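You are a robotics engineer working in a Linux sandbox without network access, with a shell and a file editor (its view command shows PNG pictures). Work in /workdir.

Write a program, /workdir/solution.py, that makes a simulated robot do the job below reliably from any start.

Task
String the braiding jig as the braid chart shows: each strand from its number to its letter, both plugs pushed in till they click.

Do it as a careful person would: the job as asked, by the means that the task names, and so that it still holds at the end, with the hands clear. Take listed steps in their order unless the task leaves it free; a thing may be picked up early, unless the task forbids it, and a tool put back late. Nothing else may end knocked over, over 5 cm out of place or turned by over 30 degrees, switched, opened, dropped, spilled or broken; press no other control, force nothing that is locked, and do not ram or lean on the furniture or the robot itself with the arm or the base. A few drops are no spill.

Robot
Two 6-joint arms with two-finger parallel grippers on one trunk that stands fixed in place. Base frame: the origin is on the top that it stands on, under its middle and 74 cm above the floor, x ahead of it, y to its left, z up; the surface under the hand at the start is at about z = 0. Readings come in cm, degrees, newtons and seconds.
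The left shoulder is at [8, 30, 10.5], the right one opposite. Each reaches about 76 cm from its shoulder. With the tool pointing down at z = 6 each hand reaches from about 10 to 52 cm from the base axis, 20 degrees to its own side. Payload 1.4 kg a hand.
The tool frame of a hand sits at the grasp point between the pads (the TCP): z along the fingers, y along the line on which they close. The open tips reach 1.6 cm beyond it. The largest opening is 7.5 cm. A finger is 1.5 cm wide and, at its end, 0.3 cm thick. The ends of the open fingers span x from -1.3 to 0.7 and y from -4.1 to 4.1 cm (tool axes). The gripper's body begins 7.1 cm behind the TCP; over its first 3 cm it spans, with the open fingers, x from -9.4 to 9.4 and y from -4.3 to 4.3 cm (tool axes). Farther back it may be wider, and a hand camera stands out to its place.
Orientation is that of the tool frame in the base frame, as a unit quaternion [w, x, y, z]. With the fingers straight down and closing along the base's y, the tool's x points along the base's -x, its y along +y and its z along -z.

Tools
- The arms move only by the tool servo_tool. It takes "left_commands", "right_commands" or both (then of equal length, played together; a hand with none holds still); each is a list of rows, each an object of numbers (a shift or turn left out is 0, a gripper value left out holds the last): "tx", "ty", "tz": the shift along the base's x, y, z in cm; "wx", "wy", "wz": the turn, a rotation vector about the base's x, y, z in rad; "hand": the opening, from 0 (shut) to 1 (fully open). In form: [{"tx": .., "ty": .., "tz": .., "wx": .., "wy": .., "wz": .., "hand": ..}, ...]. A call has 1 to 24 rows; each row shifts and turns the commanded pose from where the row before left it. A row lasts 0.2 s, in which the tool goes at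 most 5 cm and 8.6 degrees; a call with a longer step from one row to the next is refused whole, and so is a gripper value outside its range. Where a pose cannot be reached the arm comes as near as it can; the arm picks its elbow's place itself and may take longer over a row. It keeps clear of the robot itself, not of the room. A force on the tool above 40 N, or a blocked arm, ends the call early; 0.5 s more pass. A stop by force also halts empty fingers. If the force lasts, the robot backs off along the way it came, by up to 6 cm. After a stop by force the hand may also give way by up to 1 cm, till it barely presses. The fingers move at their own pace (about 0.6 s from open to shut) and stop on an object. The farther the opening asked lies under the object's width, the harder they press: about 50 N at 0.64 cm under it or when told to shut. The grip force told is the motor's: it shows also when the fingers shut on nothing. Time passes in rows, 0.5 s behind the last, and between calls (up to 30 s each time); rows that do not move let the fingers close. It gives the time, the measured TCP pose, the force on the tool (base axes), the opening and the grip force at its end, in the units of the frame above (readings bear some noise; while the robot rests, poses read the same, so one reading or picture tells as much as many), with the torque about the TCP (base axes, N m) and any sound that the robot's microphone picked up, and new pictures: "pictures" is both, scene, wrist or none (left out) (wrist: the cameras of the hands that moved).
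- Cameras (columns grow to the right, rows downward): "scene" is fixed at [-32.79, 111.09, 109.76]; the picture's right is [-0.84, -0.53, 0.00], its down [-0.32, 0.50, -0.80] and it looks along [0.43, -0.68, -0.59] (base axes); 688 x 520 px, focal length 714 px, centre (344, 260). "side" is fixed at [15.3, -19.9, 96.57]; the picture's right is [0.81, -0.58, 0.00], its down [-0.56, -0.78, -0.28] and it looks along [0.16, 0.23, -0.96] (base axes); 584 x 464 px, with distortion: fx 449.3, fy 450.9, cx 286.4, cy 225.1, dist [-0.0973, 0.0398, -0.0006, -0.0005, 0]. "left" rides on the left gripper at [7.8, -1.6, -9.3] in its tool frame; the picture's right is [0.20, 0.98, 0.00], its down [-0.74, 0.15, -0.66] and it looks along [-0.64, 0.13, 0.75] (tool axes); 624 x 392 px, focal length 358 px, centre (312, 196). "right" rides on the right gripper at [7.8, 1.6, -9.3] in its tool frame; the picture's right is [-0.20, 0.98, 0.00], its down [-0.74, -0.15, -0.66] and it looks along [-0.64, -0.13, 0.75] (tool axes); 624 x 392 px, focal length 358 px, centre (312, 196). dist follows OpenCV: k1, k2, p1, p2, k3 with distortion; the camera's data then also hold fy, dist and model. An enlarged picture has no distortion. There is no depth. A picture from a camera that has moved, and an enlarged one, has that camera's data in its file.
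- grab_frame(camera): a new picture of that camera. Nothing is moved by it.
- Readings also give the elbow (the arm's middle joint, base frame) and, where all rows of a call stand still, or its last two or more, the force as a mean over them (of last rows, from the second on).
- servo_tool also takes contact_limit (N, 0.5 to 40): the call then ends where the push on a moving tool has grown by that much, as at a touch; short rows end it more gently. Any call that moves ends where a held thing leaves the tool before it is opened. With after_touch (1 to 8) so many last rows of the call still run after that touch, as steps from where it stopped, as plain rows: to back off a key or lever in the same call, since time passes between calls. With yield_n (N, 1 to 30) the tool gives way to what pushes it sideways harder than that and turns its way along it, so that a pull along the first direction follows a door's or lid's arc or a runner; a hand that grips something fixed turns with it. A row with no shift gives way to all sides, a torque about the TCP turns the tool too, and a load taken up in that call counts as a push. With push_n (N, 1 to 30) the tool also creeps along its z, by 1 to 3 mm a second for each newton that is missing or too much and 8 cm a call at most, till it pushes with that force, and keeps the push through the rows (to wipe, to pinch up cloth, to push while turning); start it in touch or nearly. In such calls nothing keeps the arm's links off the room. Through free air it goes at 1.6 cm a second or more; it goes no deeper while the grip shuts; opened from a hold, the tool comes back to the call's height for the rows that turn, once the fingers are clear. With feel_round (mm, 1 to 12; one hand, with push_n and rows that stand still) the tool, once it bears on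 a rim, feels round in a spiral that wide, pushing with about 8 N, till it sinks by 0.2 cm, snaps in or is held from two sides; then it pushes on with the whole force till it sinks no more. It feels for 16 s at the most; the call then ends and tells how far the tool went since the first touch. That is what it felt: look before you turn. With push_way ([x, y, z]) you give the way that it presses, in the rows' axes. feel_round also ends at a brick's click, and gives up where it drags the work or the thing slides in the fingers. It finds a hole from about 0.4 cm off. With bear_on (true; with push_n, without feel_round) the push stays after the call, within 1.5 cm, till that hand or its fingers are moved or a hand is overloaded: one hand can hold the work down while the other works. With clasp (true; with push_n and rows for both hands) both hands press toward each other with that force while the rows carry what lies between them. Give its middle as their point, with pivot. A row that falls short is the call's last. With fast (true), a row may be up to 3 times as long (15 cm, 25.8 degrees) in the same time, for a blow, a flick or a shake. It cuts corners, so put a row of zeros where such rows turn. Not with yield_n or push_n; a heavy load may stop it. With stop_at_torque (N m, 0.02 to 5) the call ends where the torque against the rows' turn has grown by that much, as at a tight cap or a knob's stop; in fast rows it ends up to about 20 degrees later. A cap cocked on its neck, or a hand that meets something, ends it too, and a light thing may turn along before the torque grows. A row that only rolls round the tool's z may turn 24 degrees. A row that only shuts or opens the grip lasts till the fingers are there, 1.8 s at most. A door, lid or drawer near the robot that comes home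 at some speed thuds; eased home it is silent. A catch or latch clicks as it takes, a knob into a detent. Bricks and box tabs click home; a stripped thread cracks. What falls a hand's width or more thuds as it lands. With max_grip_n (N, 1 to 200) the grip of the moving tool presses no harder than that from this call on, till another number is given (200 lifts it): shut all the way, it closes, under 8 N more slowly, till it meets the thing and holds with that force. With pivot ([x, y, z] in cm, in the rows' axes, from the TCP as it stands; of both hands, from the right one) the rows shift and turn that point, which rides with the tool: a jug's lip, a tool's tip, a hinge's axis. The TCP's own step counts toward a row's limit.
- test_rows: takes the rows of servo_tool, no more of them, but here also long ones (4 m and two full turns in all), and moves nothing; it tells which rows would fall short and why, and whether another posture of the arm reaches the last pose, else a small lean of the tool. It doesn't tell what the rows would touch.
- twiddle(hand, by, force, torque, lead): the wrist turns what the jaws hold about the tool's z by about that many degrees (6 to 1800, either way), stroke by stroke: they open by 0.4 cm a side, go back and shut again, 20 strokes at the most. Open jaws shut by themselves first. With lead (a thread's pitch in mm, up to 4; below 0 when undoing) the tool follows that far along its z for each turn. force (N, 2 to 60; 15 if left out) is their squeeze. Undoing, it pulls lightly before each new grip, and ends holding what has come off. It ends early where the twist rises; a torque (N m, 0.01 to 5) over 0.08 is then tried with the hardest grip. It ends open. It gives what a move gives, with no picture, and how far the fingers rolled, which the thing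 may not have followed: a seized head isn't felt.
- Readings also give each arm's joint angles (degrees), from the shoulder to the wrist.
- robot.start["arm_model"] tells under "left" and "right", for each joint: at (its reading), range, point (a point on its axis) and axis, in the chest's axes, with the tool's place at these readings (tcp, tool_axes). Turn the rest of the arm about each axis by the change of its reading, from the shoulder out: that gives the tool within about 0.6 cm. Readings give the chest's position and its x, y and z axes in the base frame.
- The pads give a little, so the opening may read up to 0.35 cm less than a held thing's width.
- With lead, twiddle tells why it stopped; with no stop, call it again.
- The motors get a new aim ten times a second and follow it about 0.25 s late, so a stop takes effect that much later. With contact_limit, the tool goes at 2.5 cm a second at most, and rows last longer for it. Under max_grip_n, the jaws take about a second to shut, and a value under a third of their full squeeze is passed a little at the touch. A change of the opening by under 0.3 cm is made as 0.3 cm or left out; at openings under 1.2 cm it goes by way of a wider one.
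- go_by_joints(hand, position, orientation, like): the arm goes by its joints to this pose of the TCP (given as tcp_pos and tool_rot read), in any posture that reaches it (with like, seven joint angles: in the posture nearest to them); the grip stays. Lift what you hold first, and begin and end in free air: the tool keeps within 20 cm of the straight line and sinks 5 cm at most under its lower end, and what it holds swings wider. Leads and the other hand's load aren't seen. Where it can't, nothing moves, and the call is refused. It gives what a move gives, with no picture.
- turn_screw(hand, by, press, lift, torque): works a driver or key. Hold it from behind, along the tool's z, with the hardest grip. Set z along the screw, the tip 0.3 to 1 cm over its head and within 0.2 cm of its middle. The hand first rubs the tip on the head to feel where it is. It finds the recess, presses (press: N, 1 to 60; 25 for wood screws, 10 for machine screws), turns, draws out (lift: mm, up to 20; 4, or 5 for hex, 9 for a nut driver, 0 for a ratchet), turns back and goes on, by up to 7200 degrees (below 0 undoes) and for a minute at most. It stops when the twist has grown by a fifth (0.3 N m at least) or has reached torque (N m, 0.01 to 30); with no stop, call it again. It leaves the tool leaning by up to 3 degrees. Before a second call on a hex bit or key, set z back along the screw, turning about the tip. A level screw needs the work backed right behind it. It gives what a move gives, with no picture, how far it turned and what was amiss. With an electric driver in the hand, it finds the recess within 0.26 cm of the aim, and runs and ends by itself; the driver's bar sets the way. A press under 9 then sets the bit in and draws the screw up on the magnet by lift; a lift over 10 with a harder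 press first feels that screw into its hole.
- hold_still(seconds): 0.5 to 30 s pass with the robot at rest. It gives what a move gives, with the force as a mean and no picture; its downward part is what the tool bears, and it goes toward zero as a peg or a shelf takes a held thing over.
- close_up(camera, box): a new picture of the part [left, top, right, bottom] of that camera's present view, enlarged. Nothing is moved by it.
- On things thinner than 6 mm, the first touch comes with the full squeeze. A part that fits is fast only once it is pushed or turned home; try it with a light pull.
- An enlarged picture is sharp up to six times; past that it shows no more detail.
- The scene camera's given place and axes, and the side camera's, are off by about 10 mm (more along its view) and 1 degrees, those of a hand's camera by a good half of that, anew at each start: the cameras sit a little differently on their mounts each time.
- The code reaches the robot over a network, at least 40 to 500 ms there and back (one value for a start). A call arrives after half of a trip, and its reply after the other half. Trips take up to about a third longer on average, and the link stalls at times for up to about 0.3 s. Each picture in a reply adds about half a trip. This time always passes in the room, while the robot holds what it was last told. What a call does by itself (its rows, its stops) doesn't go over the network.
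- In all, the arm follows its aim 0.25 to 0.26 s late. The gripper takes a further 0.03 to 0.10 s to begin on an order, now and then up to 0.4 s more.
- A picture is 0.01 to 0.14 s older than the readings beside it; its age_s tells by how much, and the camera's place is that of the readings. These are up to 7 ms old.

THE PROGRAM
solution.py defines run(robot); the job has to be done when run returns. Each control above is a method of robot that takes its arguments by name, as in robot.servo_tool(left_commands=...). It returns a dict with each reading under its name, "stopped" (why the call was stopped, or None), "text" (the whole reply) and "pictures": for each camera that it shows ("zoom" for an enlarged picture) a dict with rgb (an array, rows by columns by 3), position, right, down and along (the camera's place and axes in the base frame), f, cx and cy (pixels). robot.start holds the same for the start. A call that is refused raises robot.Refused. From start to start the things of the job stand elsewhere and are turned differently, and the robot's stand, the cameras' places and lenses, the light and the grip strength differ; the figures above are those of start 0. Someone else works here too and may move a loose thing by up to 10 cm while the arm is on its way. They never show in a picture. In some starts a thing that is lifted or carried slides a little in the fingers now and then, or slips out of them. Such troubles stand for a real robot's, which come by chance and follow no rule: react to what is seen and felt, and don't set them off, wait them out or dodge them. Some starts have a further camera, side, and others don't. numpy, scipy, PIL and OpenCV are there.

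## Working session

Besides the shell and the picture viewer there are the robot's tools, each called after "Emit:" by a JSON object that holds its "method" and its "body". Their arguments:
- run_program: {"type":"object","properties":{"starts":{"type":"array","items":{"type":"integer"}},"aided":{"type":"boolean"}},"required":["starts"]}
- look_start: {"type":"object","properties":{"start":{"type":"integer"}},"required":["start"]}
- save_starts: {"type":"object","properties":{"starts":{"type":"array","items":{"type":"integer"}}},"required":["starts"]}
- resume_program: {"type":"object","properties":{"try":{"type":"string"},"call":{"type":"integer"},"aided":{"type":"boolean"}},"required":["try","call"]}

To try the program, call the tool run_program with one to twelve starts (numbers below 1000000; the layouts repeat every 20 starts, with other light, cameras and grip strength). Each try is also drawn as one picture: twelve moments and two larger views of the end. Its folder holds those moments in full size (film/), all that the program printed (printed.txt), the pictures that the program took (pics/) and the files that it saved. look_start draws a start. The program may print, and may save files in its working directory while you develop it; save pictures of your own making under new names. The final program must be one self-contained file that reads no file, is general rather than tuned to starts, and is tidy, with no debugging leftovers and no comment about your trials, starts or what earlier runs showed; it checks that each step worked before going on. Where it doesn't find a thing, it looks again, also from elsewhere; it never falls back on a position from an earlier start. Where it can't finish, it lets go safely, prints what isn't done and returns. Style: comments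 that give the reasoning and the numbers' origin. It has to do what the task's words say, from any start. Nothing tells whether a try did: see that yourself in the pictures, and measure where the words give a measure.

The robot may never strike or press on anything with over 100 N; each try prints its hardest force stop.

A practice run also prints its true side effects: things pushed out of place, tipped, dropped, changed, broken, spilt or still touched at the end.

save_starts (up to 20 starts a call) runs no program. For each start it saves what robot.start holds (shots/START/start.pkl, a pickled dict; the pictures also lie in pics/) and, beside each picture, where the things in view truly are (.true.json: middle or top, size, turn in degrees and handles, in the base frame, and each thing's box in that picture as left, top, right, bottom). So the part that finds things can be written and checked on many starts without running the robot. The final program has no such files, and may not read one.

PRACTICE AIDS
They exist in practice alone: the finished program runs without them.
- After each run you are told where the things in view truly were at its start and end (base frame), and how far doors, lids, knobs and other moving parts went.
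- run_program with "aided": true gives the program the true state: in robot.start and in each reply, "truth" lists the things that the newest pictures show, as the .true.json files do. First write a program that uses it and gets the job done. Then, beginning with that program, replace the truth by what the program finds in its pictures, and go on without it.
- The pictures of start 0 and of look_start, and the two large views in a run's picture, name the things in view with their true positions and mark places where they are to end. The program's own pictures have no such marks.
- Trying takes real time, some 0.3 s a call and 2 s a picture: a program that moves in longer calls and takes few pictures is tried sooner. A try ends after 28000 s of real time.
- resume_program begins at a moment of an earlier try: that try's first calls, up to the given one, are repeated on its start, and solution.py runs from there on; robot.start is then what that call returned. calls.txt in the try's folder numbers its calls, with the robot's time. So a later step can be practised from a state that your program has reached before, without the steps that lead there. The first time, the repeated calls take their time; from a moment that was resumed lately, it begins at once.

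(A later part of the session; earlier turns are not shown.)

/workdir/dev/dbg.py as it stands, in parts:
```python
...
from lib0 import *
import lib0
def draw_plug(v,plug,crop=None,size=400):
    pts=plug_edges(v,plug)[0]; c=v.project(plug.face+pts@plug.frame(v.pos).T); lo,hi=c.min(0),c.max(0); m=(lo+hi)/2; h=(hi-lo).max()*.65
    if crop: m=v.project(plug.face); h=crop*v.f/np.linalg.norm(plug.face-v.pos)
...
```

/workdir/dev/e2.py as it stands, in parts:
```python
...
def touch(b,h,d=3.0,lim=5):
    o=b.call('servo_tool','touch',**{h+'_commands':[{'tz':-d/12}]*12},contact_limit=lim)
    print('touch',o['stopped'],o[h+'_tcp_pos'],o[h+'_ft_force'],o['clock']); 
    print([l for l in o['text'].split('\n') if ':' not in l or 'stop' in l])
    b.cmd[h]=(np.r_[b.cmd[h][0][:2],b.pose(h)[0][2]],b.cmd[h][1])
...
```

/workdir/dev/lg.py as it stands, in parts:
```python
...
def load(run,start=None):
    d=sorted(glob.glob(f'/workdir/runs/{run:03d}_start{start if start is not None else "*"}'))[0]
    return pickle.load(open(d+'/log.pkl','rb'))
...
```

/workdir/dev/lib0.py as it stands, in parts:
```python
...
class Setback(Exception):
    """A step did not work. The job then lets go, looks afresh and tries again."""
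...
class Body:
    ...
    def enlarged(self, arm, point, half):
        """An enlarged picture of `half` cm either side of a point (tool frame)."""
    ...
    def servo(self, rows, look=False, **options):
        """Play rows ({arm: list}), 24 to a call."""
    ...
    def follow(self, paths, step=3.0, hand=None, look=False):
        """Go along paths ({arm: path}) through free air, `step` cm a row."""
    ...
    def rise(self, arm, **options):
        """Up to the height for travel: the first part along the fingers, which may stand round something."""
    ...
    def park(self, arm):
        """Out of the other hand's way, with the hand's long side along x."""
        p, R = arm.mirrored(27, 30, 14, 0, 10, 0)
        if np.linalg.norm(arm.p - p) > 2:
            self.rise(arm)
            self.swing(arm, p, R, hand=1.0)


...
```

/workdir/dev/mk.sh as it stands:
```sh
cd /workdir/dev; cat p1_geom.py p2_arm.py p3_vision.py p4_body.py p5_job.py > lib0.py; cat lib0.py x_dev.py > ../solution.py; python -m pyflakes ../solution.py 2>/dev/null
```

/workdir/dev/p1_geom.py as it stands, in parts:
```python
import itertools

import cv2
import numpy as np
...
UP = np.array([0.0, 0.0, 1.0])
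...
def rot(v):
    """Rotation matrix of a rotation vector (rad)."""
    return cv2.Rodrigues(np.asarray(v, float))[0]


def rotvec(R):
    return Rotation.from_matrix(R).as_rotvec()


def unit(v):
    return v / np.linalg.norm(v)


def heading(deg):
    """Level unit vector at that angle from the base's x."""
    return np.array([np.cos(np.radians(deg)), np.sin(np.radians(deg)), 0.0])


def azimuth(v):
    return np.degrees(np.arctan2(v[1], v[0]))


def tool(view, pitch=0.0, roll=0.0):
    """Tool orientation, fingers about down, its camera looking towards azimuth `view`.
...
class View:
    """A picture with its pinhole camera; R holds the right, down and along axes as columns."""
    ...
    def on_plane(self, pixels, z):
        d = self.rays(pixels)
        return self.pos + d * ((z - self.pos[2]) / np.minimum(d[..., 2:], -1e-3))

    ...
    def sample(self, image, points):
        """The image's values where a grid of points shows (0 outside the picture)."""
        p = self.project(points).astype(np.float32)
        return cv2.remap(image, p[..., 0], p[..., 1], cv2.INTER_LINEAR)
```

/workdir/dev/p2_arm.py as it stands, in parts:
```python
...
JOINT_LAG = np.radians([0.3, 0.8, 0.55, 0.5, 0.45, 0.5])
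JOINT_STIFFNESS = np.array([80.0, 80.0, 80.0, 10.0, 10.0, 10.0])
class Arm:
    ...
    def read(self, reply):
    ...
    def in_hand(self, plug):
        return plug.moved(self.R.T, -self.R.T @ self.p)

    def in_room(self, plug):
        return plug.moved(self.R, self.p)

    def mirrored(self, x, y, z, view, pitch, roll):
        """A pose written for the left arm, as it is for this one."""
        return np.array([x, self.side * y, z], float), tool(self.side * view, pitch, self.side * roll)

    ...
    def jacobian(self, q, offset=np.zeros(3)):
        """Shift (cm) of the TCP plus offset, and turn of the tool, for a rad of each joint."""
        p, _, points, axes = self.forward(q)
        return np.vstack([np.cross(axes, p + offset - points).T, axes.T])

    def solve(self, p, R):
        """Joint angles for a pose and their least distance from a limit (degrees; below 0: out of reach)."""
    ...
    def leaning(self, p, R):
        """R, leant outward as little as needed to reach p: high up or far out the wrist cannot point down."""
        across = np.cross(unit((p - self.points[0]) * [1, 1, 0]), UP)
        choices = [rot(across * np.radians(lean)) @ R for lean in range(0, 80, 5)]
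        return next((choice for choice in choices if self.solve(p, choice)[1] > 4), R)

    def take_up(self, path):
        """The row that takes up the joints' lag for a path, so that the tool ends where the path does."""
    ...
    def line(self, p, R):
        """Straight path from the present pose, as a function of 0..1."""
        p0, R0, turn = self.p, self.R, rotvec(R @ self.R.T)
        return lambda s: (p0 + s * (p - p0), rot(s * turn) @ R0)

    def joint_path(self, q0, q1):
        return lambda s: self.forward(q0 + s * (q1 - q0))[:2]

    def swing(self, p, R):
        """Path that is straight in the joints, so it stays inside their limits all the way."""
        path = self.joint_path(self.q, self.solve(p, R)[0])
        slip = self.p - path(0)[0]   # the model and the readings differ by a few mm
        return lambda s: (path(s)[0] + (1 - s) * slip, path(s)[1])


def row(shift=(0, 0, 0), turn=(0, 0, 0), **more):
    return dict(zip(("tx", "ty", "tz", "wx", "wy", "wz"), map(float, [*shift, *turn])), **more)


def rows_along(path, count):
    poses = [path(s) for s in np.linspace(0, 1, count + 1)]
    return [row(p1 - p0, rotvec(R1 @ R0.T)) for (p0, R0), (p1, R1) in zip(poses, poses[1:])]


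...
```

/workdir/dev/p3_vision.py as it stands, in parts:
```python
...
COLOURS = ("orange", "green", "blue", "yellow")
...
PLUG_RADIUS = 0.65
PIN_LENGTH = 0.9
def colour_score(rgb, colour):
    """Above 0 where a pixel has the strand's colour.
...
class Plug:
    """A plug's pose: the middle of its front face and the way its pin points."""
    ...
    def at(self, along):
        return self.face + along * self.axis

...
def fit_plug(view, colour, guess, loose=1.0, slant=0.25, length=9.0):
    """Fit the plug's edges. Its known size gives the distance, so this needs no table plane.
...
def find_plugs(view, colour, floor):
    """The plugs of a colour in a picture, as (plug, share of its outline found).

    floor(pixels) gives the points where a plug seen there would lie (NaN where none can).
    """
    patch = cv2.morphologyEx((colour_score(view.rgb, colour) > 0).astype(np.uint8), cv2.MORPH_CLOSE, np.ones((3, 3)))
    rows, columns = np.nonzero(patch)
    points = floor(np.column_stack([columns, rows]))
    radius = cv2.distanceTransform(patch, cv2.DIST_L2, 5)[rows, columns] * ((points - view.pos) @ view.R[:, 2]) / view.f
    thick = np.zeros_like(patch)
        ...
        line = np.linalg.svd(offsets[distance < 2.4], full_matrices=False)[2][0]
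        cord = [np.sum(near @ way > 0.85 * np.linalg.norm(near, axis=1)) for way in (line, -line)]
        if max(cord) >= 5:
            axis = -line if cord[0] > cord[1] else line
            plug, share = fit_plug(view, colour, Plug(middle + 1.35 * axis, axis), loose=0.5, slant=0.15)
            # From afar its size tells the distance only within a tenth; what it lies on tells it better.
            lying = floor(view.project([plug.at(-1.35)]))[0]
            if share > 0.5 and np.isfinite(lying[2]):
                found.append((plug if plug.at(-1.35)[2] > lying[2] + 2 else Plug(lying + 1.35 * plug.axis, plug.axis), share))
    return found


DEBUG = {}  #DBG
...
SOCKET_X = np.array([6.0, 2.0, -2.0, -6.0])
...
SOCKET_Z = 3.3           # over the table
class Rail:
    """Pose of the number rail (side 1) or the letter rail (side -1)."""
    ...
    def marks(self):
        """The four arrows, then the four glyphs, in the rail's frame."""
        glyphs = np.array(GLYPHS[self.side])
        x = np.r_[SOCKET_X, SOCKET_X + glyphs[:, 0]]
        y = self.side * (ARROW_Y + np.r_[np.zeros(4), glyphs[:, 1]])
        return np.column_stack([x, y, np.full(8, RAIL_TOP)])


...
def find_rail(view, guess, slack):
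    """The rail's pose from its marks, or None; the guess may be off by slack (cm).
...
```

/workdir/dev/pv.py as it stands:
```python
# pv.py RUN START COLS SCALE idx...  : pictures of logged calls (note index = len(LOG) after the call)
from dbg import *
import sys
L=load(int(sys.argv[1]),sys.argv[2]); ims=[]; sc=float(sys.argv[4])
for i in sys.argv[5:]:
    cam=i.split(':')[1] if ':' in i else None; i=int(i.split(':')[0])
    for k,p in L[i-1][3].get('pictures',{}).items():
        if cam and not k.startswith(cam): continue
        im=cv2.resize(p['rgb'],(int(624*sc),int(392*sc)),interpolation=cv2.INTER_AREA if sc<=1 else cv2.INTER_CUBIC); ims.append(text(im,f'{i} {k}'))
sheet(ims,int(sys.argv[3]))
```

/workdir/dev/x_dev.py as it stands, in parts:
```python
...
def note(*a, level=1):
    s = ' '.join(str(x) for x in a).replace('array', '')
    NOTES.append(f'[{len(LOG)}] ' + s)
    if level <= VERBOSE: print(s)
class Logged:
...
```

Emit:
{"method": "run_program", "body": {"starts": [0,12,5,19], "aided": true}}

```text
start 0: the program ran to its end; ended at 0 s after 0 calls; force stops 0; side effects: none; picture: runs/015_start0/film.png
truly, at the start (base frame, cm): orange strand middle [46.5, 21.1, 0.4]; orange cord plug middle [34.6, 17.0, 0.7], turned -73.0 degrees; orange cord plug middle [58.7, 24.2, 0.7], turned -73.0 degrees; green strand middle [42.6, -19.8, 0.6]; green cord plug middle [31.0, -15.1, 0.6], turned 66.0 degrees; green cord plug middle [53.7, -25.8, 0.6], turned 63.0 degrees; blue strand middle [44.3, 27.8, 0.4]; blue cord plug middle [32.5, 23.4, 0.7], turned -72.0 degrees; blue cord plug middle [56.4, 31.2, 0.7], turned -72.0 degrees; yellow strand middle [26.6, -15.1, 0.4]; yellow cord plug middle [15.7, -8.9, 0.6], turned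 -117.0 degrees; yellow cord plug middle [38.2, -20.0, 0.6], turned -115.0 degrees; round bead middle [37.5, 43.5, 0.9], turned -73.0 degrees; hex bead middle [30.5, 43.5, 0.8], turned -5.0 degrees; brass stopper middle [37.5, 50.5, 0.8], turned 90.0 degrees; hex bead middle [44.5, 50.5, 0.8], turned -39.0 degrees
truly, at the end (base frame, cm): orange strand middle [46.5, 21.1, 0.4]; orange cord plug middle [34.6, 17.0, 0.7], turned -73.0 degrees; orange cord plug middle [58.7, 24.2, 0.7], turned -73.0 degrees; green strand middle [42.6, -19.8, 0.6]; green cord plug middle [31.0, -15.1, 0.6], turned 66.0 degrees; green cord plug middle [53.7, -25.8, 0.6], turned 63.0 degrees; blue strand middle [44.3, 27.8, 0.4]; blue cord plug middle [32.5, 23.4, 0.7], turned -72.0 degrees; blue cord plug middle [56.4, 31.2, 0.7], turned -72.0 degrees; yellow strand middle [26.6, -15.1, 0.4]; yellow cord plug middle [15.7, -8.9, 0.6], turned -117.0 degrees; yellow cord plug middle [38.2, -20.0, 0.6], turned -115.0 degrees; round bead middle [37.5, 43.5, 0.9], turned -73.0 degrees; hex bead middle [30.5, 43.5, 0.8], turned -5.0 degrees; brass stopper middle [37.5, 50.5, 0.8], turned 90.0 degrees; hex bead middle [44.5, 50.5, 0.8], turned -39.0 degrees
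Traceback (most recent call last):
  File "solution.py", line 920, in run
    try: _run(robot)
         ~~~~^^^^^^^
  File "solution.py", line 884, in run
    T=[t for t in robot.start['truth'] if t['name']=='braid chart'][0]
      ~~~~~~~~~~~~~~~~~~~~~~~~~~~~~~~~~~~~~~~~~~~~~~~~~~~~~~~~~~~~~^^^
IndexError: list index out of range

start 12: the program ran to its end; ended at 0 s after 0 calls; force stops 0; side effects: none; picture: runs/015_start12/film.png
truly, at the start (base frame, cm): orange strand middle [28.2, 18.1, 0.4]; orange cord plug middle [15.7, 19.7, 0.7], turned -102.0 degrees; orange cord plug middle [40.8, 16.4, 0.7], turned -93.0 degrees; green strand middle [25.8, -27.1, 0.4]; green cord plug middle [14.2, -22.3, 0.7], turned -109.0 degrees; green cord plug middle [37.9, -30.7, 0.7], turned -109.0 degrees; blue strand middle [18.0, 15.8, 0.4]; blue cord plug middle [5.5, 14.8, 0.6], turned -87.0 degrees; blue cord plug middle [30.6, 15.2, 0.6], turned -92.0 degrees; yellow strand middle [19.6, -16.9, 0.4]; yellow cord plug middle [7.0, -16.2, 0.7], turned -91.0 degrees; yellow cord plug middle [32.2, -16.5, 0.7], turned -91.0 degrees; hex bead middle [34.5, 50.5, 0.8], turned -39.0 degrees; hex bead middle [20.5, 43.5, 0.8], turned -5.0 degrees; brass stopper middle [27.5, 50.5, 0.8], turned 90.0 degrees; round bead middle [20.5, 50.5, 0.9], turned 29.0 degrees
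truly, at the end (base frame, cm): orange strand middle [28.2, 18.1, 0.4]; orange cord plug middle [15.7, 19.7, 0.7], turned -102.0 degrees; orange cord plug middle [40.8, 16.4, 0.7], turned -93.0 degrees; green strand middle [25.8, -27.1, 0.4]; green cord plug middle [14.2, -22.3, 0.7], turned -109.0 degrees; green cord plug middle [37.9, -30.7, 0.7], turned -109.0 degrees; blue strand middle [18.0, 15.8, 0.4]; blue cord plug middle [5.5, 14.8, 0.6], turned -87.0 degrees; blue cord plug middle [30.6, 15.2, 0.6], turned -92.0 degrees; yellow strand middle [19.6, -16.9, 0.4]; yellow cord plug middle [7.0, -16.2, 0.7], turned -91.0 degrees; yellow cord plug middle [32.2, -16.5, 0.7], turned -91.0 degrees; hex bead middle [34.5, 50.5, 0.8], turned -39.0 degrees; hex bead middle [20.5, 43.5, 0.8], turned -5.0 degrees; brass stopper middle [27.5, 50.5, 0.8], turned 90.0 degrees; round bead middle [20.5, 50.5, 0.9], turned 29.0 degrees
Traceback (most recent call last):
  File "solution.py", line 920, in run
    try: _run(robot)
         ~~~~^^^^^^^
  File "solution.py", line 884, in run
    T=[t for t in robot.start['truth'] if t['name']=='braid chart'][0]
      ~~~~~~~~~~~~~~~~~~~~~~~~~~~~~~~~~~~~~~~~~~~~~~~~~~~~~~~~~~~~~^^^
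IndexError: list index out of range

start 5: the program ran to its end; ended at 18 s after 7 calls; force stops 0; side effects: none; picture: runs/015_start5/film.png
truly, at the start (base frame, cm): orange strand middle [28.4, 22.8, 0.4]; orange cord plug middle [16.1, 19.9, 0.7], turned -79.0 degrees; orange cord plug middle [40.8, 24.5, 0.7], turned -79.0 degrees; green strand middle [24.8, -17.6, 0.4]; green cord plug middle [14.2, -10.8, 0.6], turned -120.0 degrees; green cord plug middle [36.0, -23.4, 0.6], turned -120.0 degrees; blue strand middle [39.1, 34.2, 0.4]; blue cord plug middle [26.6, 35.7, 0.7], turned -99.0 degrees; blue cord plug middle [51.4, 31.7, 0.7], turned -99.0 degrees; yellow strand middle [36.8, -17.0, 0.4]; yellow cord plug middle [25.5, -22.6, 0.7], turned -61.0 degrees; yellow cord plug middle [47.6, -10.5, 0.6], turned -61.0 degrees; round bead middle [37.5, 48.5, 0.9], turned -73.0 degrees; hex bead middle [30.5, 48.5, 0.8], turned -5.0 degrees; hex bead middle [44.5, 55.5, 0.8], turned -39.0 degrees; braid chart middle [63.9, 5.5, 13.3], turned -90.0 degrees
truly, at the end (base frame, cm): orange strand middle [28.4, 22.8, 0.4]; orange cord plug middle [16.1, 19.9, 0.7], turned -79.0 degrees; orange cord plug middle [40.8, 24.5, 0.7], turned -79.0 degrees; green strand middle [24.8, -17.6, 0.4]; green cord plug middle [14.2, -10.8, 0.6], turned -120.0 degrees; green cord plug middle [36.0, -23.4, 0.6], turned -120.0 degrees; blue strand middle [39.1, 34.2, 0.4]; blue cord plug middle [26.6, 35.7, 0.7], turned -99.0 degrees; blue cord plug middle [51.4, 31.7, 0.7], turned -99.0 degrees; yellow strand middle [36.8, -17.0, 0.4]; yellow cord plug middle [25.5, -22.6, 0.7], turned -61.0 degrees; yellow cord plug middle [47.6, -10.5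, 0.6], turned -61.0 degrees; hex bead middle [30.5, 48.5, 0.8], turned -5.0 degrees; round bead middle [37.5, 48.5, 0.9], turned -73.0 degrees

start 19: the program ran to its end; ended at 0 s after 0 calls; force stops 0; side effects: none; picture: runs/015_start19/film.png
truly, at the start (base frame, cm): orange strand middle [33.1, 12.1, 0.4]; orange cord plug middle [20.5, 11.7, 0.7], turned -91.0 degrees; orange cord plug middle [45.7, 11.3, 0.7], turned -91.0 degrees; green strand middle [34.9, -29.5, 0.4]; green cord plug middle [22.6, -26.9, 0.7], turned -99.0 degrees; green cord plug middle [47.4, -31.0, 0.7], turned -99.0 degrees; blue strand middle [29.4, 21.8, 0.4]; blue cord plug middle [18.0, 16.4, 0.7], turned -67.0 degrees; blue cord plug middle [41.1, 26.3, 0.7], turned -67.0 degrees; yellow strand middle [22.0, -22.9, 0.4]; yellow cord plug middle [10.8, -17.2, 0.7], turned -114.0 degrees; yellow cord plug middle [33.7, -27.5, 0.7], turned -114.0 degrees; round bead middle [32.5, 38.5, 0.9], turned -73.0 degrees; hex bead middle [39.5, 45.5, 0.8], turned -39.0 degrees; hex bead middle [25.5, 38.5, 0.8], turned -5.0 degrees; brass stopper middle [32.5, 45.5, 0.8], turned 90.0 degrees
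truly, at the end (base frame, cm): orange strand middle [33.1, 12.1, 0.4]; orange cord plug middle [20.5, 11.7, 0.7], turned -91.0 degrees; orange cord plug middle [45.7, 11.3, 0.7], turned -91.0 degrees; green strand middle [34.9, -29.5, 0.4]; green cord plug middle [22.6, -26.9, 0.7], turned -99.0 degrees; green cord plug middle [47.4, -31.0, 0.7], turned -99.0 degrees; blue strand middle [29.4, 21.8, 0.4]; blue cord plug middle [18.0, 16.4, 0.7], turned -67.0 degrees; blue cord plug middle [41.1, 26.3, 0.7], turned -67.0 degrees; yellow strand middle [22.0, -22.9, 0.4]; yellow cord plug middle [10.8, -17.2, 0.7], turned -114.0 degrees; yellow cord plug middle [33.7, -27.5, 0.7], turned -114.0 degrees; round bead middle [32.5, 38.5, 0.9], turned -73.0 degrees; hex bead middle [39.5, 45.5, 0.8], turned -39.0 degrees; hex bead middle [25.5, 38.5, 0.8], turned -5.0 degrees; brass stopper middle [32.5, 45.5, 0.8], turned 90.0 degrees
Traceback (most recent call last):
  File "solution.py", line 920, in run
    try: _run(robot)
         ~~~~^^^^^^^
  File "solution.py", line 884, in run
    T=[t for t in robot.start['truth'] if t['name']=='braid chart'][0]
      ~~~~~~~~~~~~~~~~~~~~~~~~~~~~~~~~~~~~~~~~~~~~~~~~~~~~~~~~~~~~~^^^
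IndexError: list index out of range
```

```bash
cd /workdir/dev; python pv.py 15 5 2 1 4 6
```

```text
(no output)
```

View /workdir/tmp/m.png

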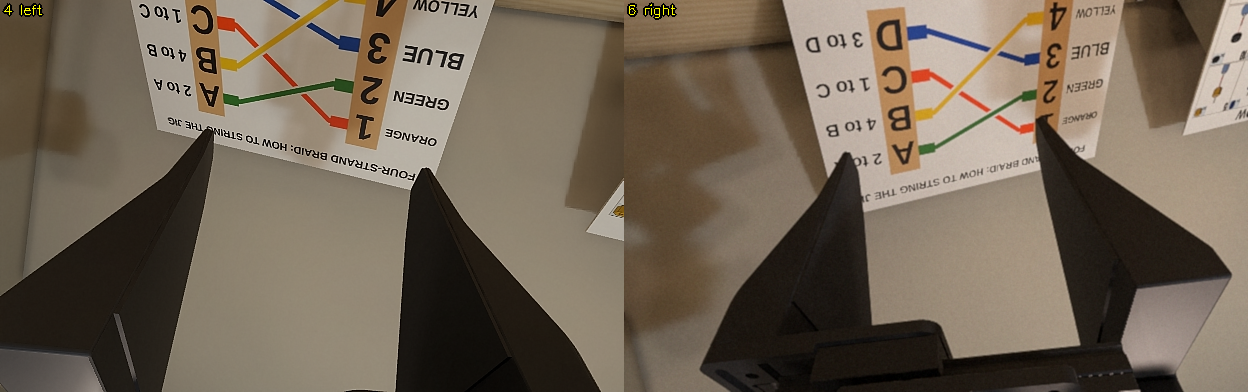

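```bash
cd /workdir/dev; cat >> p3_vision.py <<'E'


# ---------------------------------------------------------------- the chart and the heap

CHART_CENTRE = np.array([26.0, 0.0, 13.3])   # from the table under the jig's middle
CHART_UP = np.array([0.58, 0.0, 0.81])       # it leans back by 36 degrees


def read_chart(view, centre):
    """{colour: (number's place, letter's place)}, each 0..3, or None if the picture does not tell.

    Each strand is a straight line of its colour from the numbers (left, 1 on top) to the letters (A on top).
    """
    across, up = np.meshgrid(np.arange(-15, 15, 0.1), np.arange(-13, 13, 0.1))
    face = view.sample(view.rgb, centre + across[..., None] * [0, 1, 0] + up[..., None] * CHART_UP)
    ends = []
    for colour in COLOURS:
        mask = cv2.morphologyEx((colour_score(face, colour) > 0).astype(np.uint8), cv2.MORPH_OPEN, np.ones((2, 2))) > 0
        points = np.column_stack([across[mask], up[mask]])
        if len(points) < 200:
            return None
        dx, dy, x, y = cv2.fitLine(points.astype(np.float32), cv2.DIST_L1, 0, 0.01, 0.01).ravel()
        points = points[np.abs((points - [x, y]) @ [-dy, dx]) < 1.8]
        right, left = np.percentile(points[:, 0], [1, 99])
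        ends.append([points[np.abs(points[:, 0] - end) < 0.6].mean(0) for end in (left, right)])
    places = []
    for column in np.swapaxes(ends, 0, 1):
        order = np.argsort(-column[:, 1])
        steps = np.diff(column[order], axis=0)
        # Four ends in an even column; else a line is hidden or cut off, or something else was taken for it.
        if np.abs(steps - steps.mean(0)).max() > 1.2 or steps[:, 1].mean() > -2.5:
            return None
        places.append(np.argsort(order).tolist())
    return dict(zip(COLOURS, zip(*places)))


def covered_strands(views):
    """The colours that another strand lies across: there the upper one fills a gap in the lower one."""
    over = np.zeros((len(COLOURS),) * 2)
    for view in views:
        rows, columns = np.indices(view.rgb.shape[:2])
        near = np.linalg.norm(view.on_plane(np.dstack([columns, rows]), 0) - view.pos, axis=-1) < 35
        masks = [cv2.morphologyEx(((colour_score(view.rgb, colour) > 0) & near).astype(np.uint8), cv2.MORPH_OPEN, np.ones((3, 3)))
                 for colour in COLOURS]
        gaps = [cv2.morphologyEx(mask, cv2.MORPH_CLOSE, np.ones((21, 21))) - mask for mask in masks]
        over += [[np.count_nonzero(upper & gap) for gap in gaps] for upper in masks]
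    note("over", over.astype(int).tolist())  #DBG
    return {colour for colour, lead in zip(COLOURS, (over - over.T).max(0)) if lead > 30}
E
cat > p5_job.py <<'E'


# ---------------------------------------------------------------- the job

# The jig and the strands (cm), measured in pictures.
RAIL_GAP = 22.6          # between the rails' inner faces
RAIL_END = 8.5           # half of a rail's length
BOARD = (9.2, 13.8)      # half of the board's length and width
BOARD_TOP = 1.3
TETHER = 23.0            # from a socket to the face of the strand's other plug, with the cord still slack

GRIP_BACK = 1.55         # the fingers hold a plug this far behind its face, so they stay 0.8 cm off the rail
GRIP_DEPTH = 0.95        # the TCP over a plug's axis when the fingertips touch what it lies on
NARROW = 0.35            # an opening of 2.6 cm: round a plug, but clear of its neighbours
MAST = np.array([1.5, -2.0, 0.0])   # the camera mast on the trunk, at the height of a hanging plug

# Poses (x, y, z, view, pitch, roll; left arm) from which a hand's camera sees its half of the table.
SURVEY = [(26, 21, 16, -25, 20, 0), (22, 20, 13, -45, -10, 0), (30, 18, 15, -95, 10, 20),
          (27, 19, 14, -122, 27, 9), (31, 22, 13, -125, -10, 0), (27, 28, 13, -134, -9, -4)]
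# The same from the table under the jig's middle: on the ground before the jig, on the board, on the own rail.
FRONT_VIEW = (-14, 9, 14, -90, 0, 0)
BOARD_VIEW = (-2, 6, 14, -90, 0, 18)
RAIL_VIEW = (-2, 11, 12.5, -90, -8, 15)


class Grasp:
    """A way to take a plug. Upright: the pin points to the camera's side, as plugging in needs it."""

    def __init__(self, arm, upright, pitch, roll):
        self.arm, self.upright, self.pitch, self.roll = arm, upright, pitch, roll

    def pose(self, plug, height=0.0):
        R = tool(azimuth(-plug.axis if self.upright else plug.axis), self.pitch, self.roll)
        return plug.at(-GRIP_BACK) - GRIP_DEPTH * R[:, 2] + height * UP, R

    def suits(self, plug):
        """Within the joints' limits, and with the hand's camera clear of the arm's base and of the mast."""
        p, R = self.pose(plug)
        camera = p + R @ [5, 0, -12]
        return (all(np.linalg.norm((camera - post)[:2]) > room for post, room in ((self.arm.points[0], 10.5), (MAST, 8)))
                and all(self.arm.solve(*self.pose(plug, height))[1] > 3 for height in (0, 3)))


def grasps(plug, arm, upright):
    """The grasps of that kind that suit a plug, the straightest first."""
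    leans = ((0, 0), (-15, 0), (0, 12), (0, -12), (15, 0), (-30, 0), (-15, 12), (-15, -12), (15, 12), (15, -12), (30, 0))
    # Leant towards the pin, the fingers would meet the rail before the plug is home.
    choices = (Grasp(arm, upright, pitch, roll) for pitch, roll in leans if pitch <= 0 or not upright)
    return (grasp for grasp in choices if grasp.suits(plug))


class Job(Body):
    def __init__(self, robot):
        super().__init__(robot)
        self.rails = {}        # arm: the rail on its side, as its own camera places it
        self.chart = {}        # colour: {arm: socket}
        self.seated = set()    # (colour, arm)
        self.seen = {}         # colour: [(loose plug, its distance from the camera)]
        self.holding = None    # the grasp, while a plug is in the fingers

    # ---- finding the jig and reading the chart

    def middle(self):
        """The table under the jig's middle."""
        return np.mean([rail.origin - [0, rail.side * RAIL_GAP / 2, 0] for rail in self.rails.values()], 0) * [1, 1, 0]

    def look_around(self):
        """Both hands look over their halves of the table, pose by pose."""
        for arm in self.arms:
            self.rise(arm)
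            if abs(arm.p[1]) < 16:
                self.park(arm)
        for pose in SURVEY:
            self.follow({arm: arm.swing(*arm.mirrored(*pose)) for arm in self.arms}, hand=1.0, look=True)
            yield from self.arms

    def look_from(self, arm, pose, origin):
        self.park(self.other(arm))
        self.rise(arm)
        p, R = arm.mirrored(*pose)
        self.swing(arm, p + origin, arm.leaning(p + origin, R), hand=1.0, look=True)
        return self.view(arm)

    def find_jig(self, views):
        def look_for_rail(arm, view, middle, slack):
            rail = find_rail(view, Rail(arm.side, middle + [0, arm.side * RAIL_GAP / 2, SOCKET_Z]), slack)
            if rail is not None:
                self.rails[arm] = rail
            return rail is not None

        ahead = np.array([34.0, 0.0, 0.0])   # amid the ground that both hands reach
        for arm in self.arms:
            any(look_for_rail(arm, view, ahead, 8) for owner, view in views if owner is arm)
        for shift, arm in itertools.product(([0, 0, 0], [4, 5, 0], [4, -5, 0], [-5, 4, 0], [-5, -4, 0]), self.arms):
            if not self.rails:
                look_for_rail(arm, self.look_from(arm, RAIL_VIEW, ahead + shift), ahead + shift, 6)
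        if not self.rails:
            raise Setback("the jig was not found")
        # Each hand looks at its rail from the posture in which it plugs in, so that its errors cancel.
        for arm in self.arms:
            middle = self.middle()
            if not any(look_for_rail(arm, self.look_from(arm, RAIL_VIEW, middle + shift), middle, 4)
                       for shift in ([0, 0, 0], [0, 3 * arm.side, 0], [-3, 0, 0], [3, -2 * arm.side, 0])):
                raise Setback(f"the rail on the {arm.name} was not found")
            note("rail", arm.name, self.rails[arm].origin)  #DBG

    def read_chart(self):
        middle = self.middle()
        for pitch, arm in itertools.product((43, 52, 34), self.arms[::-1]):
            places = read_chart(self.look_from(arm, (-6, 15, 24, -20, pitch, 0), middle), middle + CHART_CENTRE)
            note("chart", places)  #DBG
            if places:
                self.chart = {colour: dict(zip(self.arms, places[colour])) for colour in COLOURS}
                return
        raise Setback("the chart could not be read")

    # ---- finding a plug

    def socket(self, colour, arm):
        return self.rails[arm].socket(self.chart[colour][arm])

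    def plugged_by(self, colour):
        return [arm for arm in self.arms if (colour, arm) in self.seated]

    def plugs_in(self, view, colour):
        """The loose plugs of a colour that a picture shows, each with its distance from the camera."""
        middle = self.middle()

        def floor(pixels):
            points, raised = view.on_plane(pixels, PLUG_RADIUS), view.on_plane(pixels, PLUG_RADIUS + BOARD_TOP)
            on_board = np.all(np.abs(raised - middle)[:, :2] < BOARD, axis=1)
            points[on_board] = raised[on_board]
            # Not on the chart, which stands 16 cm behind the jig's middle, nor among the beads beside it.
            x, y = (points - middle)[:, :2].T
            points[(x > 15) | (np.abs(y) > 41) | (np.linalg.norm(points - view.pos, axis=1) > 50)] = np.nan
            return points

        def is_seated(plug, arm):
            off_sight = np.cross(self.socket(colour, arm) - view.pos, unit(plug.face - view.pos))
            return np.linalg.norm(off_sight) < 4 and plug.axis @ self.rails[arm].inward > 0.7

        return [(plug, np.linalg.norm(plug.face - view.pos)) for plug in find_plugs(view, colour, floor)
                if not any(is_seated(plug, arm) for arm in self.plugged_by(colour))]

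    def crowded(self, plug):
        """Whether a finger would come down on a rail or on the board's edge instead of beside the plug."""
        side = unit(np.cross(UP, plug.axis))
        fingers = [plug.at(along) + across * side for along in (-2.6, -0.9) for across in (-1.6, 1.6)]
        x, y = np.abs(fingers - self.middle())[:, :2].T
        on_rail = (x < RAIL_END) & (y > RAIL_GAP / 2)
        return np.any((x < BOARD[0]) & (y < BOARD[1]) & (on_rail | (plug.face[2] < BOARD_TOP)))

    def plugs_in_at_once(self, colour, grasp):
        return grasp.upright and (colour, grasp.arm) not in self.seated

    def best_way(self, colour):
        """The best (cost, grasp, plug) for the plugs seen, and whether all of the strand's loose ends were seen."""
        plugs, ways = [], []
        for plug, distance in sorted(self.seen[colour], key=lambda seen: seen[1]):
            if any(np.linalg.norm(plug.at(-1.5) - nearer.at(-1.5)) < 6 for nearer in plugs):
                continue
            plugs.append(plug)
            for arm, upright in itertools.product(self.arms, (True, False)):
                grasp = next(grasps(plug, arm, upright), None)
                if grasp:
                    cost = (100 * (not self.plugs_in_at_once(colour, grasp)) + 150 * self.crowded(plug) + distance / 2
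                            + np.linalg.norm(plug.face - arm.points[0]) / 2 + abs(grasp.pitch) / 3 + abs(grasp.roll))
                    ways.append((cost, grasp, plug))
        return min(ways, key=lambda way: way[0], default=None), len(plugs) + len(self.plugged_by(colour)) >= 2

    def search(self, colour):
        """Pictures in which a strand may show, the likeliest first."""
        arms = sorted(self.arms, key=lambda arm: (colour, arm) in self.seated)
        for pose in (FRONT_VIEW, BOARD_VIEW):
            for arm in arms:
                yield self.look_from(arm, pose, self.middle())
        for arm in self.look_around():
            yield self.view(arm)
        for pose in (RAIL_VIEW, (-2, 20, 13, -20, 10, 0), (2, 0, 13, -30, 15, 0), (-20, 4, 14, -120, 10, 0)):
            for arm in arms:
                yield self.look_from(arm, pose, self.middle())

    def choose(self, colour):
        """Which plug of a strand to take, and how."""
        way, whole = self.best_way(colour)
        pictures = self.search(colour)
        while way is None or way[0] >= 100 and not whole:
            view = next(pictures, None)
            if view is None:
                break
            self.seen[colour] += self.plugs_in(view, colour)
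            way, whole = self.best_way(colour)
        if way is None:
            raise Setback(f"no {colour} plug was found within reach")
        note("==", colour, round(way[0]), way[1].arm.name, way[1].upright, way[1].pitch, way[1].roll, way[2].face, way[2].face - self.middle(), round(azimuth(way[2].axis)))  #DBG
        return way[1:]

    # ---- taking, carrying and laying down

    def reaches(self, arm, p, R):
        """The robot's own word on whether the hand gets to a pose; it knows its body better."""
        reply = self.robot.test_rows(**{arm.name + "_commands": [row(p - arm.p, rotvec(R @ arm.R.T))]})
        note("test", reply["text"][:200])  #DBG
        return "short by" not in reply["text"]

    def lower(self, arm, p, R):
        """Down to a pose in steps of about 2 mm, or till the fingertips touch."""
        path = arm.line(p, R)
        steps = int(np.clip(np.linalg.norm(p - arm.p) / 0.25, 2, 23))
        return self.servo({arm: [arm.take_up(path), *rows_along(path, steps)]}, contact_limit=6)["stopped"]

    def pick(self, colour, grasp, plug):
        """Close in on a plug, looking again at each height, and grip it. Returns its pose in the hand."""
        arm = grasp.arm
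        self.park(self.other(arm))
        self.rise(arm)
        p, R = grasp.pose(plug, 9)
        self.swing(arm, p, arm.leaning(p, R), hand=1.0, look=True)
        self.seen[colour] = self.plugs_in(self.view(arm), colour)
        note("first look", [(q.face - plug.face, round(azimuth(q.axis) - azimuth(plug.axis))) for q, _ in self.seen[colour]])  #DBG
        same = [now for now, _ in self.seen[colour] if np.linalg.norm(now.face - plug.face) < 6 and now.axis @ plug.axis > 0.7]
        if not same:
            raise Setback(f"the {colour} plug is not where it was seen")
        plug, self.seen[colour] = same[0], []
        grasp = next((g for g in grasps(plug, arm, grasp.upright) if self.reaches(arm, *g.pose(plug))), None)
        if grasp is None:
            raise Setback(f"the {colour} plug is out of reach")
        for height in (3, 1.8):
            self.line(arm, *grasp.pose(plug, height), step=1.5, hand=NARROW)
            plug, share = fit_plug(self.enlarged(arm, arm.in_hand(plug).at(-1), 5), colour, plug, loose=0.7)
            note("hover", height, round(share, 2), arm.in_hand(plug).face, arm.in_hand(plug).axis, plug.face)  #DBG
            if share < 0.5:
                raise Setback(f"the {colour} plug is no longer under the hand")
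        touched = self.lower(arm, *grasp.pose(plug, -0.2))
        held = arm.in_hand(plug)
        note("touch", bool(touched), held.face, held.axis, held.at(-GRIP_BACK), arm.force)  #DBG
        self.servo({arm: [row(hand=0.0)]})
        note("width", arm.width)  #DBG
        if not 1.0 < arm.width < 1.4:   # a plug reads 1.17; a cord beside it would add 0.3
            raise Setback(f"the fingers did not close on the {colour} plug alone")
        self.holding = grasp
        self.rise(arm)
        self.check_grip(arm)
        return Plug(held.face * [1, 0, 1], held.axis * [1, 0, 1])

    def check_grip(self, arm):
        if arm.width < 0.9:
            raise Setback("a plug slipped out of the fingers")

    def carry(self, arm, path, **options):
        self.follow({arm: path}, **options)
        self.check_grip(arm)

    def lay_tail(self, colour, arm, held):
        """Lift the whole strand and set its free end down before the jig, where the other hand can take it."""
        outward = (arm.p - arm.points[0]) * [1, 1, 0]
        p = arm.points[0] * [1, 1, 0] + unit(outward) * np.clip(np.linalg.norm(outward), 20, 30) + 29 * UP
        self.carry(arm, arm.swing(p, arm.leaning(p, tool(azimuth(outward)))), step=2.0)
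        # The stiff cord hangs its free plug 9 cm beyond the hand and 23 cm below it. Landed a little too
        # far from the socket, the plug is then drawn straight, and stops short of the board.
        socket = self.socket(colour, arm) * [1, 1, 0]
        for angle in range(158 - 8 * self.chart[colour][arm], 90, -4):
            way = heading(-arm.side * angle)
            if np.linalg.norm(socket + 28 * way - MAST) > 9:
                break
        level = tool(-arm.side * min(angle, 142), np.degrees(np.arcsin(-held.axis[2])))
        p = socket + 19 * way + 31 * UP
        self.carry(arm, arm.swing(p, arm.leaning(p, level)), step=1.5)
        p = p - 11 * UP
        self.carry(arm, arm.line(p, arm.leaning(p, level)), step=1.5)

    def lay_down(self, colour):
        """Lay the held plug on the free ground before the jig, turned so that it can be taken upright."""
        grasp, middle = self.holding, self.middle()
        arm, takers = grasp.arm, [arm for arm in self.arms if (colour, arm) not in self.seated]
        spot, anchor = middle + [-15, 0, 0], arm.p
        for other in self.plugged_by(colour):
            anchor = self.socket(colour, other)
            spot = (anchor + TETHER * unit(middle + [-17, -3 * other.side, 0] - anchor)) * [1, 1, 0]
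        choices = [Plug(spot + PLUG_RADIUS * UP, heading(azimuth(spot - anchor) + turn)) for turn in sorted(range(-120, 121, 15), key=abs)]
        plug = next((plug for plug in choices if grasp.suits(plug) and any(any(grasps(plug, taker, True)) for taker in takers)), None)
        if plug is None:
            raise Setback(f"there is no place to lay the {colour} plug")
        self.rise(arm)
        p, R = grasp.pose(plug, 8)
        self.carry(arm, arm.swing(p, arm.leaning(p, R)), step=1.5)
        self.carry(arm, arm.line(*grasp.pose(plug, 2)), step=1.0)
        self.lower(arm, *grasp.pose(plug, -0.5))
        self.release(arm)
        self.seen[colour] = [(plug, 20.0)]

    def release(self, arm):
        self.servo({arm: [row(hand=NARROW)]})
        self.holding = None
        self.rise(arm)

    # ---- plugging in

    def measure_held(self, colour, arm, held):
        """The plug's pose in the hand, from an enlarged picture of its front: it may have slid."""
        plug, share = fit_plug(self.enlarged(arm, held.face, 2.4), colour, arm.in_room(held), loose=0.7, length=0.8)
        held = arm.in_hand(plug)
        note("held", round(share, 2), held.face, held.axis)  #DBG
        if share < 0.5 or abs(held.face[1]) > 0.4 or not -0.3 < held.axis[2] < 0.75 or held.face @ held.axis < 0.9:
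            raise Setback(f"the {colour} plug sits badly in the fingers")
        return held

    def aimed(self, colour, arm, held, gap, offset):
        """The pose that puts the pin `gap` cm before its socket, plus an offset, along the socket's axis."""
        inward = self.rails[arm].inward
        for roll in (15, 22, 30):   # the hand leans back, off the chart, and the more the farther it has to reach
            R = tool(azimuth(-inward), np.degrees(np.arcsin(-held.axis[2])), arm.side * roll)
            R = rot(np.cross(R @ held.axis, inward)) @ R
            p = self.socket(colour, arm) - R @ held.at(PIN_LENGTH)
            if arm.solve(p + 4.5 * UP, R)[1] > 4:
                break
        return p - gap * inward + offset, R

    def track_rail(self, arm, slack):
        rail = find_rail(self.view(arm), self.rails[arm], slack)
        note("rail", None if rail is None else (DEBUG["marks"], rail.origin, np.degrees(rotvec(rail.R))))  #DBG
        self.rails[arm] = rail or self.rails[arm]

    def press(self, arm, held, travel, forces):
        """Move the plug by `travel` cm along its socket, with each of the forces in turn. True at its click.

        The joints are soft springs: a plain shift of the command would tilt the hand by a degree for
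        each newton and jam the pin. So each joint is wound up by just its share of the force.
        """
        way, start, R = self.rails[arm].inward, arm.in_room(held), arm.R
        J = arm.jacobian(arm.q, start.face - arm.p)
        advance = np.linalg.solve(J, np.r_[travel * way, 0, 0, 0])
        command, rest = arm.q + arm.lead, arm.q + advance + JOINT_LAG * np.sign(advance)
        for force in forces:
            rest = rest + np.linalg.solve(J, np.r_[0, 0, 0, rotvec(R @ arm.R.T)])   # undo any tilt, about the plug
            aim = rest + J[:3].T @ (force * way) / 100 / JOINT_STIFFNESS
            reply = self.servo({arm: rows_along(arm.joint_path(command, aim), 5) + [row()] * 2})
            command, clicked = aim, "snap" in reply.get("heard", "")
            note("  push", force, arm.in_room(held).face - start.face, np.degrees(rotvec(arm.R @ R.T)), reply.get(arm.name + "_mean force"), reply.get("heard"))  #DBG
            if reply["stopped"] or "out of reach" in reply["text"]:   # the robot has unwound the command itself
                return clicked
            if clicked or travel < 0 and (arm.in_room(held).face - start.face) @ way < 0.8 * travel:
                break
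        reply = self.servo({arm: rows_along(arm.joint_path(command, arm.q), 6)})   # unwind, or the hand would spring
        arm.lead = np.zeros(6)
        return clicked or "snap" in reply.get("heard", "")

    def plug_in(self, colour, arm, held):
        def go(gap, offset, **options):
            self.carry(arm, arm.line(*self.aimed(colour, arm, held, gap, np.array(offset))), **options)

        # First over the rail, and nearer its middle: from there the camera sees most of the marks.
        go(-1.0, [-1 - SOCKET_X[self.chart[colour][arm]] / 2, 0, 4.5], step=1.5, look=True)
        self.track_rail(arm, 1.8)
        go(2.0, [0, 0, 2.5], step=1.0)
        # A socket catches a pin from 0.4 cm off. Heights are the least sure, so later tries vary them.
        for height in (0, 0, 0.25, -0.25):
            go(1.8, [0, 0, height], step=0.7)
            held = self.measure_held(colour, arm, held)
            go(0.8, [0, 0, height], step=0.4, look=True)
            self.track_rail(arm, 0.8)
            go(0.1, [0, 0, height], step=0.3)
            note(" gap", 0.1, self.rails[arm].R.T @ (arm.in_room(held).at(PIN_LENGTH) - self.socket(colour, arm)))  #DBG
            # The detent takes about 16 N; from 25 N on the plug slides in the fingers.
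            if self.press(arm, held, 1.0, (6, 12, 16, 19, 22)):
                self.seated.add((colour, arm))
                self.release(arm)
                return
            self.press(arm, held, -2.0, (-1, -4, -8))
            go(2.4, [0, 0, 0], step=0.7)
        raise Setback(f"the {colour} plug did not click")

    # ---- the whole

    def advance(self, colour):
        """Take a loose plug of a strand and plug it in, or else lay it where that can be done."""
        grasp, plug = self.choose(colour)
        held = self.pick(colour, grasp, plug)
        if not self.plugs_in_at_once(colour, grasp):
            self.lay_down(colour)
            return
        if not self.plugged_by(colour):
            self.lay_tail(colour, grasp.arm, held)
        self.plug_in(colour, grasp.arm, held)

    def recover(self, colour):
        """After a setback: lay down what is still held, open the fingers and get them clear."""
        if self.holding and self.holding.arm.width > 0.9:
            with suppress(Setback, self.robot.Refused):
                self.lay_down(colour)
        for arm in self.arms:
            with suppress(Setback, self.robot.Refused):
                if arm.width < 2:
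                    self.release(arm)
                self.rise(arm)
        self.holding = None

    def prepare(self):
        """Find the jig and the strands and read the chart. Returns the order of the strands."""
        pictures = [(arm, self.pictures[arm]) for arm in self.look_around()]
        views = [(arm, self.view(arm, picture)) for arm, picture in pictures]
        self.find_jig(views)
        self.read_chart()
        self.seen = {colour: [seen for _, view in views for seen in self.plugs_in(view, colour)] for colour in COLOURS}
        # Upper strands first; else those for the far sockets, so that free ends lie on bare ground.
        covered = covered_strands([view for _, view in views])
        return sorted(COLOURS, key=lambda colour: (colour in covered, min(self.chart[colour].values())))

    def run(self):
        order = self.prepare()
        note("order", order)  #DBG
        turns = dict.fromkeys(order, 0)
        while True:
            # A strand takes two turns. One that has had six waits till the others are out of its way.
            left = [colour for colour in order if len(self.plugged_by(colour)) < 2 and turns[colour] < 12]
            if not left:
                break
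            colour = min(left, key=lambda colour: turns[colour] // 6)
            turns[colour] += 1
            try:
                self.advance(colour)
            except (Setback, self.robot.Refused) as why:
                print(f"Setback: {why}.")
                note("SETBACK", why)  #DBG
                self.recover(colour)
        for arm in self.arms:
            self.park(arm)
        print("seated", len(self.seated), turns)  #DBG


def run(robot):
    robot = Logged(robot)  #DBG
    Job(robot).run()
E
python - <<'E'
def sub(f,a,b):
    s=open(f).read(); assert a in s,(f,a); open(f,'w').write(s.replace(a,b,1))
sub('p1_geom.py','import itertools\n','import itertools\nfrom contextlib import suppress\n')
sub('p3_vision.py','found.append((plug if plug.at(-1.35)[2] > lying[2] + 2 else Plug(lying + 1.35 * plug.axis, plug.axis), share))','found.append(plug if plug.at(-1.35)[2] > lying[2] + 2 else Plug(lying + 1.35 * plug.axis, plug.axis))')
sub('p3_vision.py','The plugs of a colour in a picture, as (plug, share of its outline found).','The plugs of a colour in a picture.')
sub('dbg.py','import lib0\n','import lib0\nlib0.note=lambda *a,**k:print(*a)\n')
E
sh mk.sh; python - <<'E'
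from dbg import *
L=load(15,5)
for i,h in ((3,'left'),(5,'right')): print(read_chart(View(L[i][3]['pictures'][h]),np.array([38,5,0])+CHART_CENTRE))
for st in (0,3,4,8,10,12,14,15):
    L=load(11,st); print(st,covered_strands([View(p) for t,n,k,o in L[1:] for p in o['pictures'].values()]))
E
```

```text
None
{'orange': (0, 2), 'green': (1, 0), 'blue': (2, 3), 'yellow': (3, 1)}
over [[0, 0, 0, 0], [0, 0, 0, 0], [0, 0, 0, 0], [0, 0, 0, 0]]
0 set()
over [[0, 0, 106, 0], [0, 0, 0, 2], [0, 0, 0, 0], [0, 2, 0, 0]]
3 {'blue'}
over [[0, 0, 6, 0], [0, 0, 0, 0], [0, 0, 0, 0], [0, 0, 0, 0]]
4 set()
over [[0, 0, 0, 0], [0, 0, 0, 8], [0, 0, 0, 0], [0, 0, 0, 0]]
8 set()
over [[0, 0, 0, 0], [0, 0, 0, 0], [0, 0, 0, 0], [0, 0, 0, 0]]
10 set()
over [[0, 0, 0, 0], [0, 0, 0, 0], [0, 0, 0, 0], [0, 0, 0, 0]]
12 set()
over [[0, 0, 0, 0], [0, 0, 0, 0], [43, 0, 0, 0], [0, 0, 0, 0]]
14 {'orange'}
over [[0, 0, 79, 0], [0, 0, 0, 0], [0, 0, 0, 0], [0, 0, 0, 0]]
15 {'blue'}
```

```bash
cd /workdir/dev; sed -i 's/if lead > 30}/if lead > 5}/' p3_vision.py; sh mk.sh; cat > st.py <<'E'
# st.py RUN : digest of notes
import sys,glob,re
for d in sorted(glob.glob(f'/workdir/runs/{int(sys.argv[1]):03d}_start*')):
    N=open(d+'/notes.txt').read().split('\n'); print('##',d.split('/')[-1],open(d+'/printed.txt').read().strip().split('\n')[-1][:150])
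    F=[re.search(r'push (\S+)',l)[1] for l in N if l.endswith(' snap')]; print('   snaps at',' '.join(F),'| held x',' '.join(re.search(r'held \S+ \[ ?(\S+)',l)[1] for l in N if ' held ' in l))
    for l in N:
        if any(w in l for w in ('SETBACK','>>','push -1 ','rail None','chart None','order')) or '== ' in l and int(l.split()[3])>=100: print('  ',l[:int(sys.argv[2]) if len(sys.argv)>2 else 170])
E
```

```text
(no output)
```

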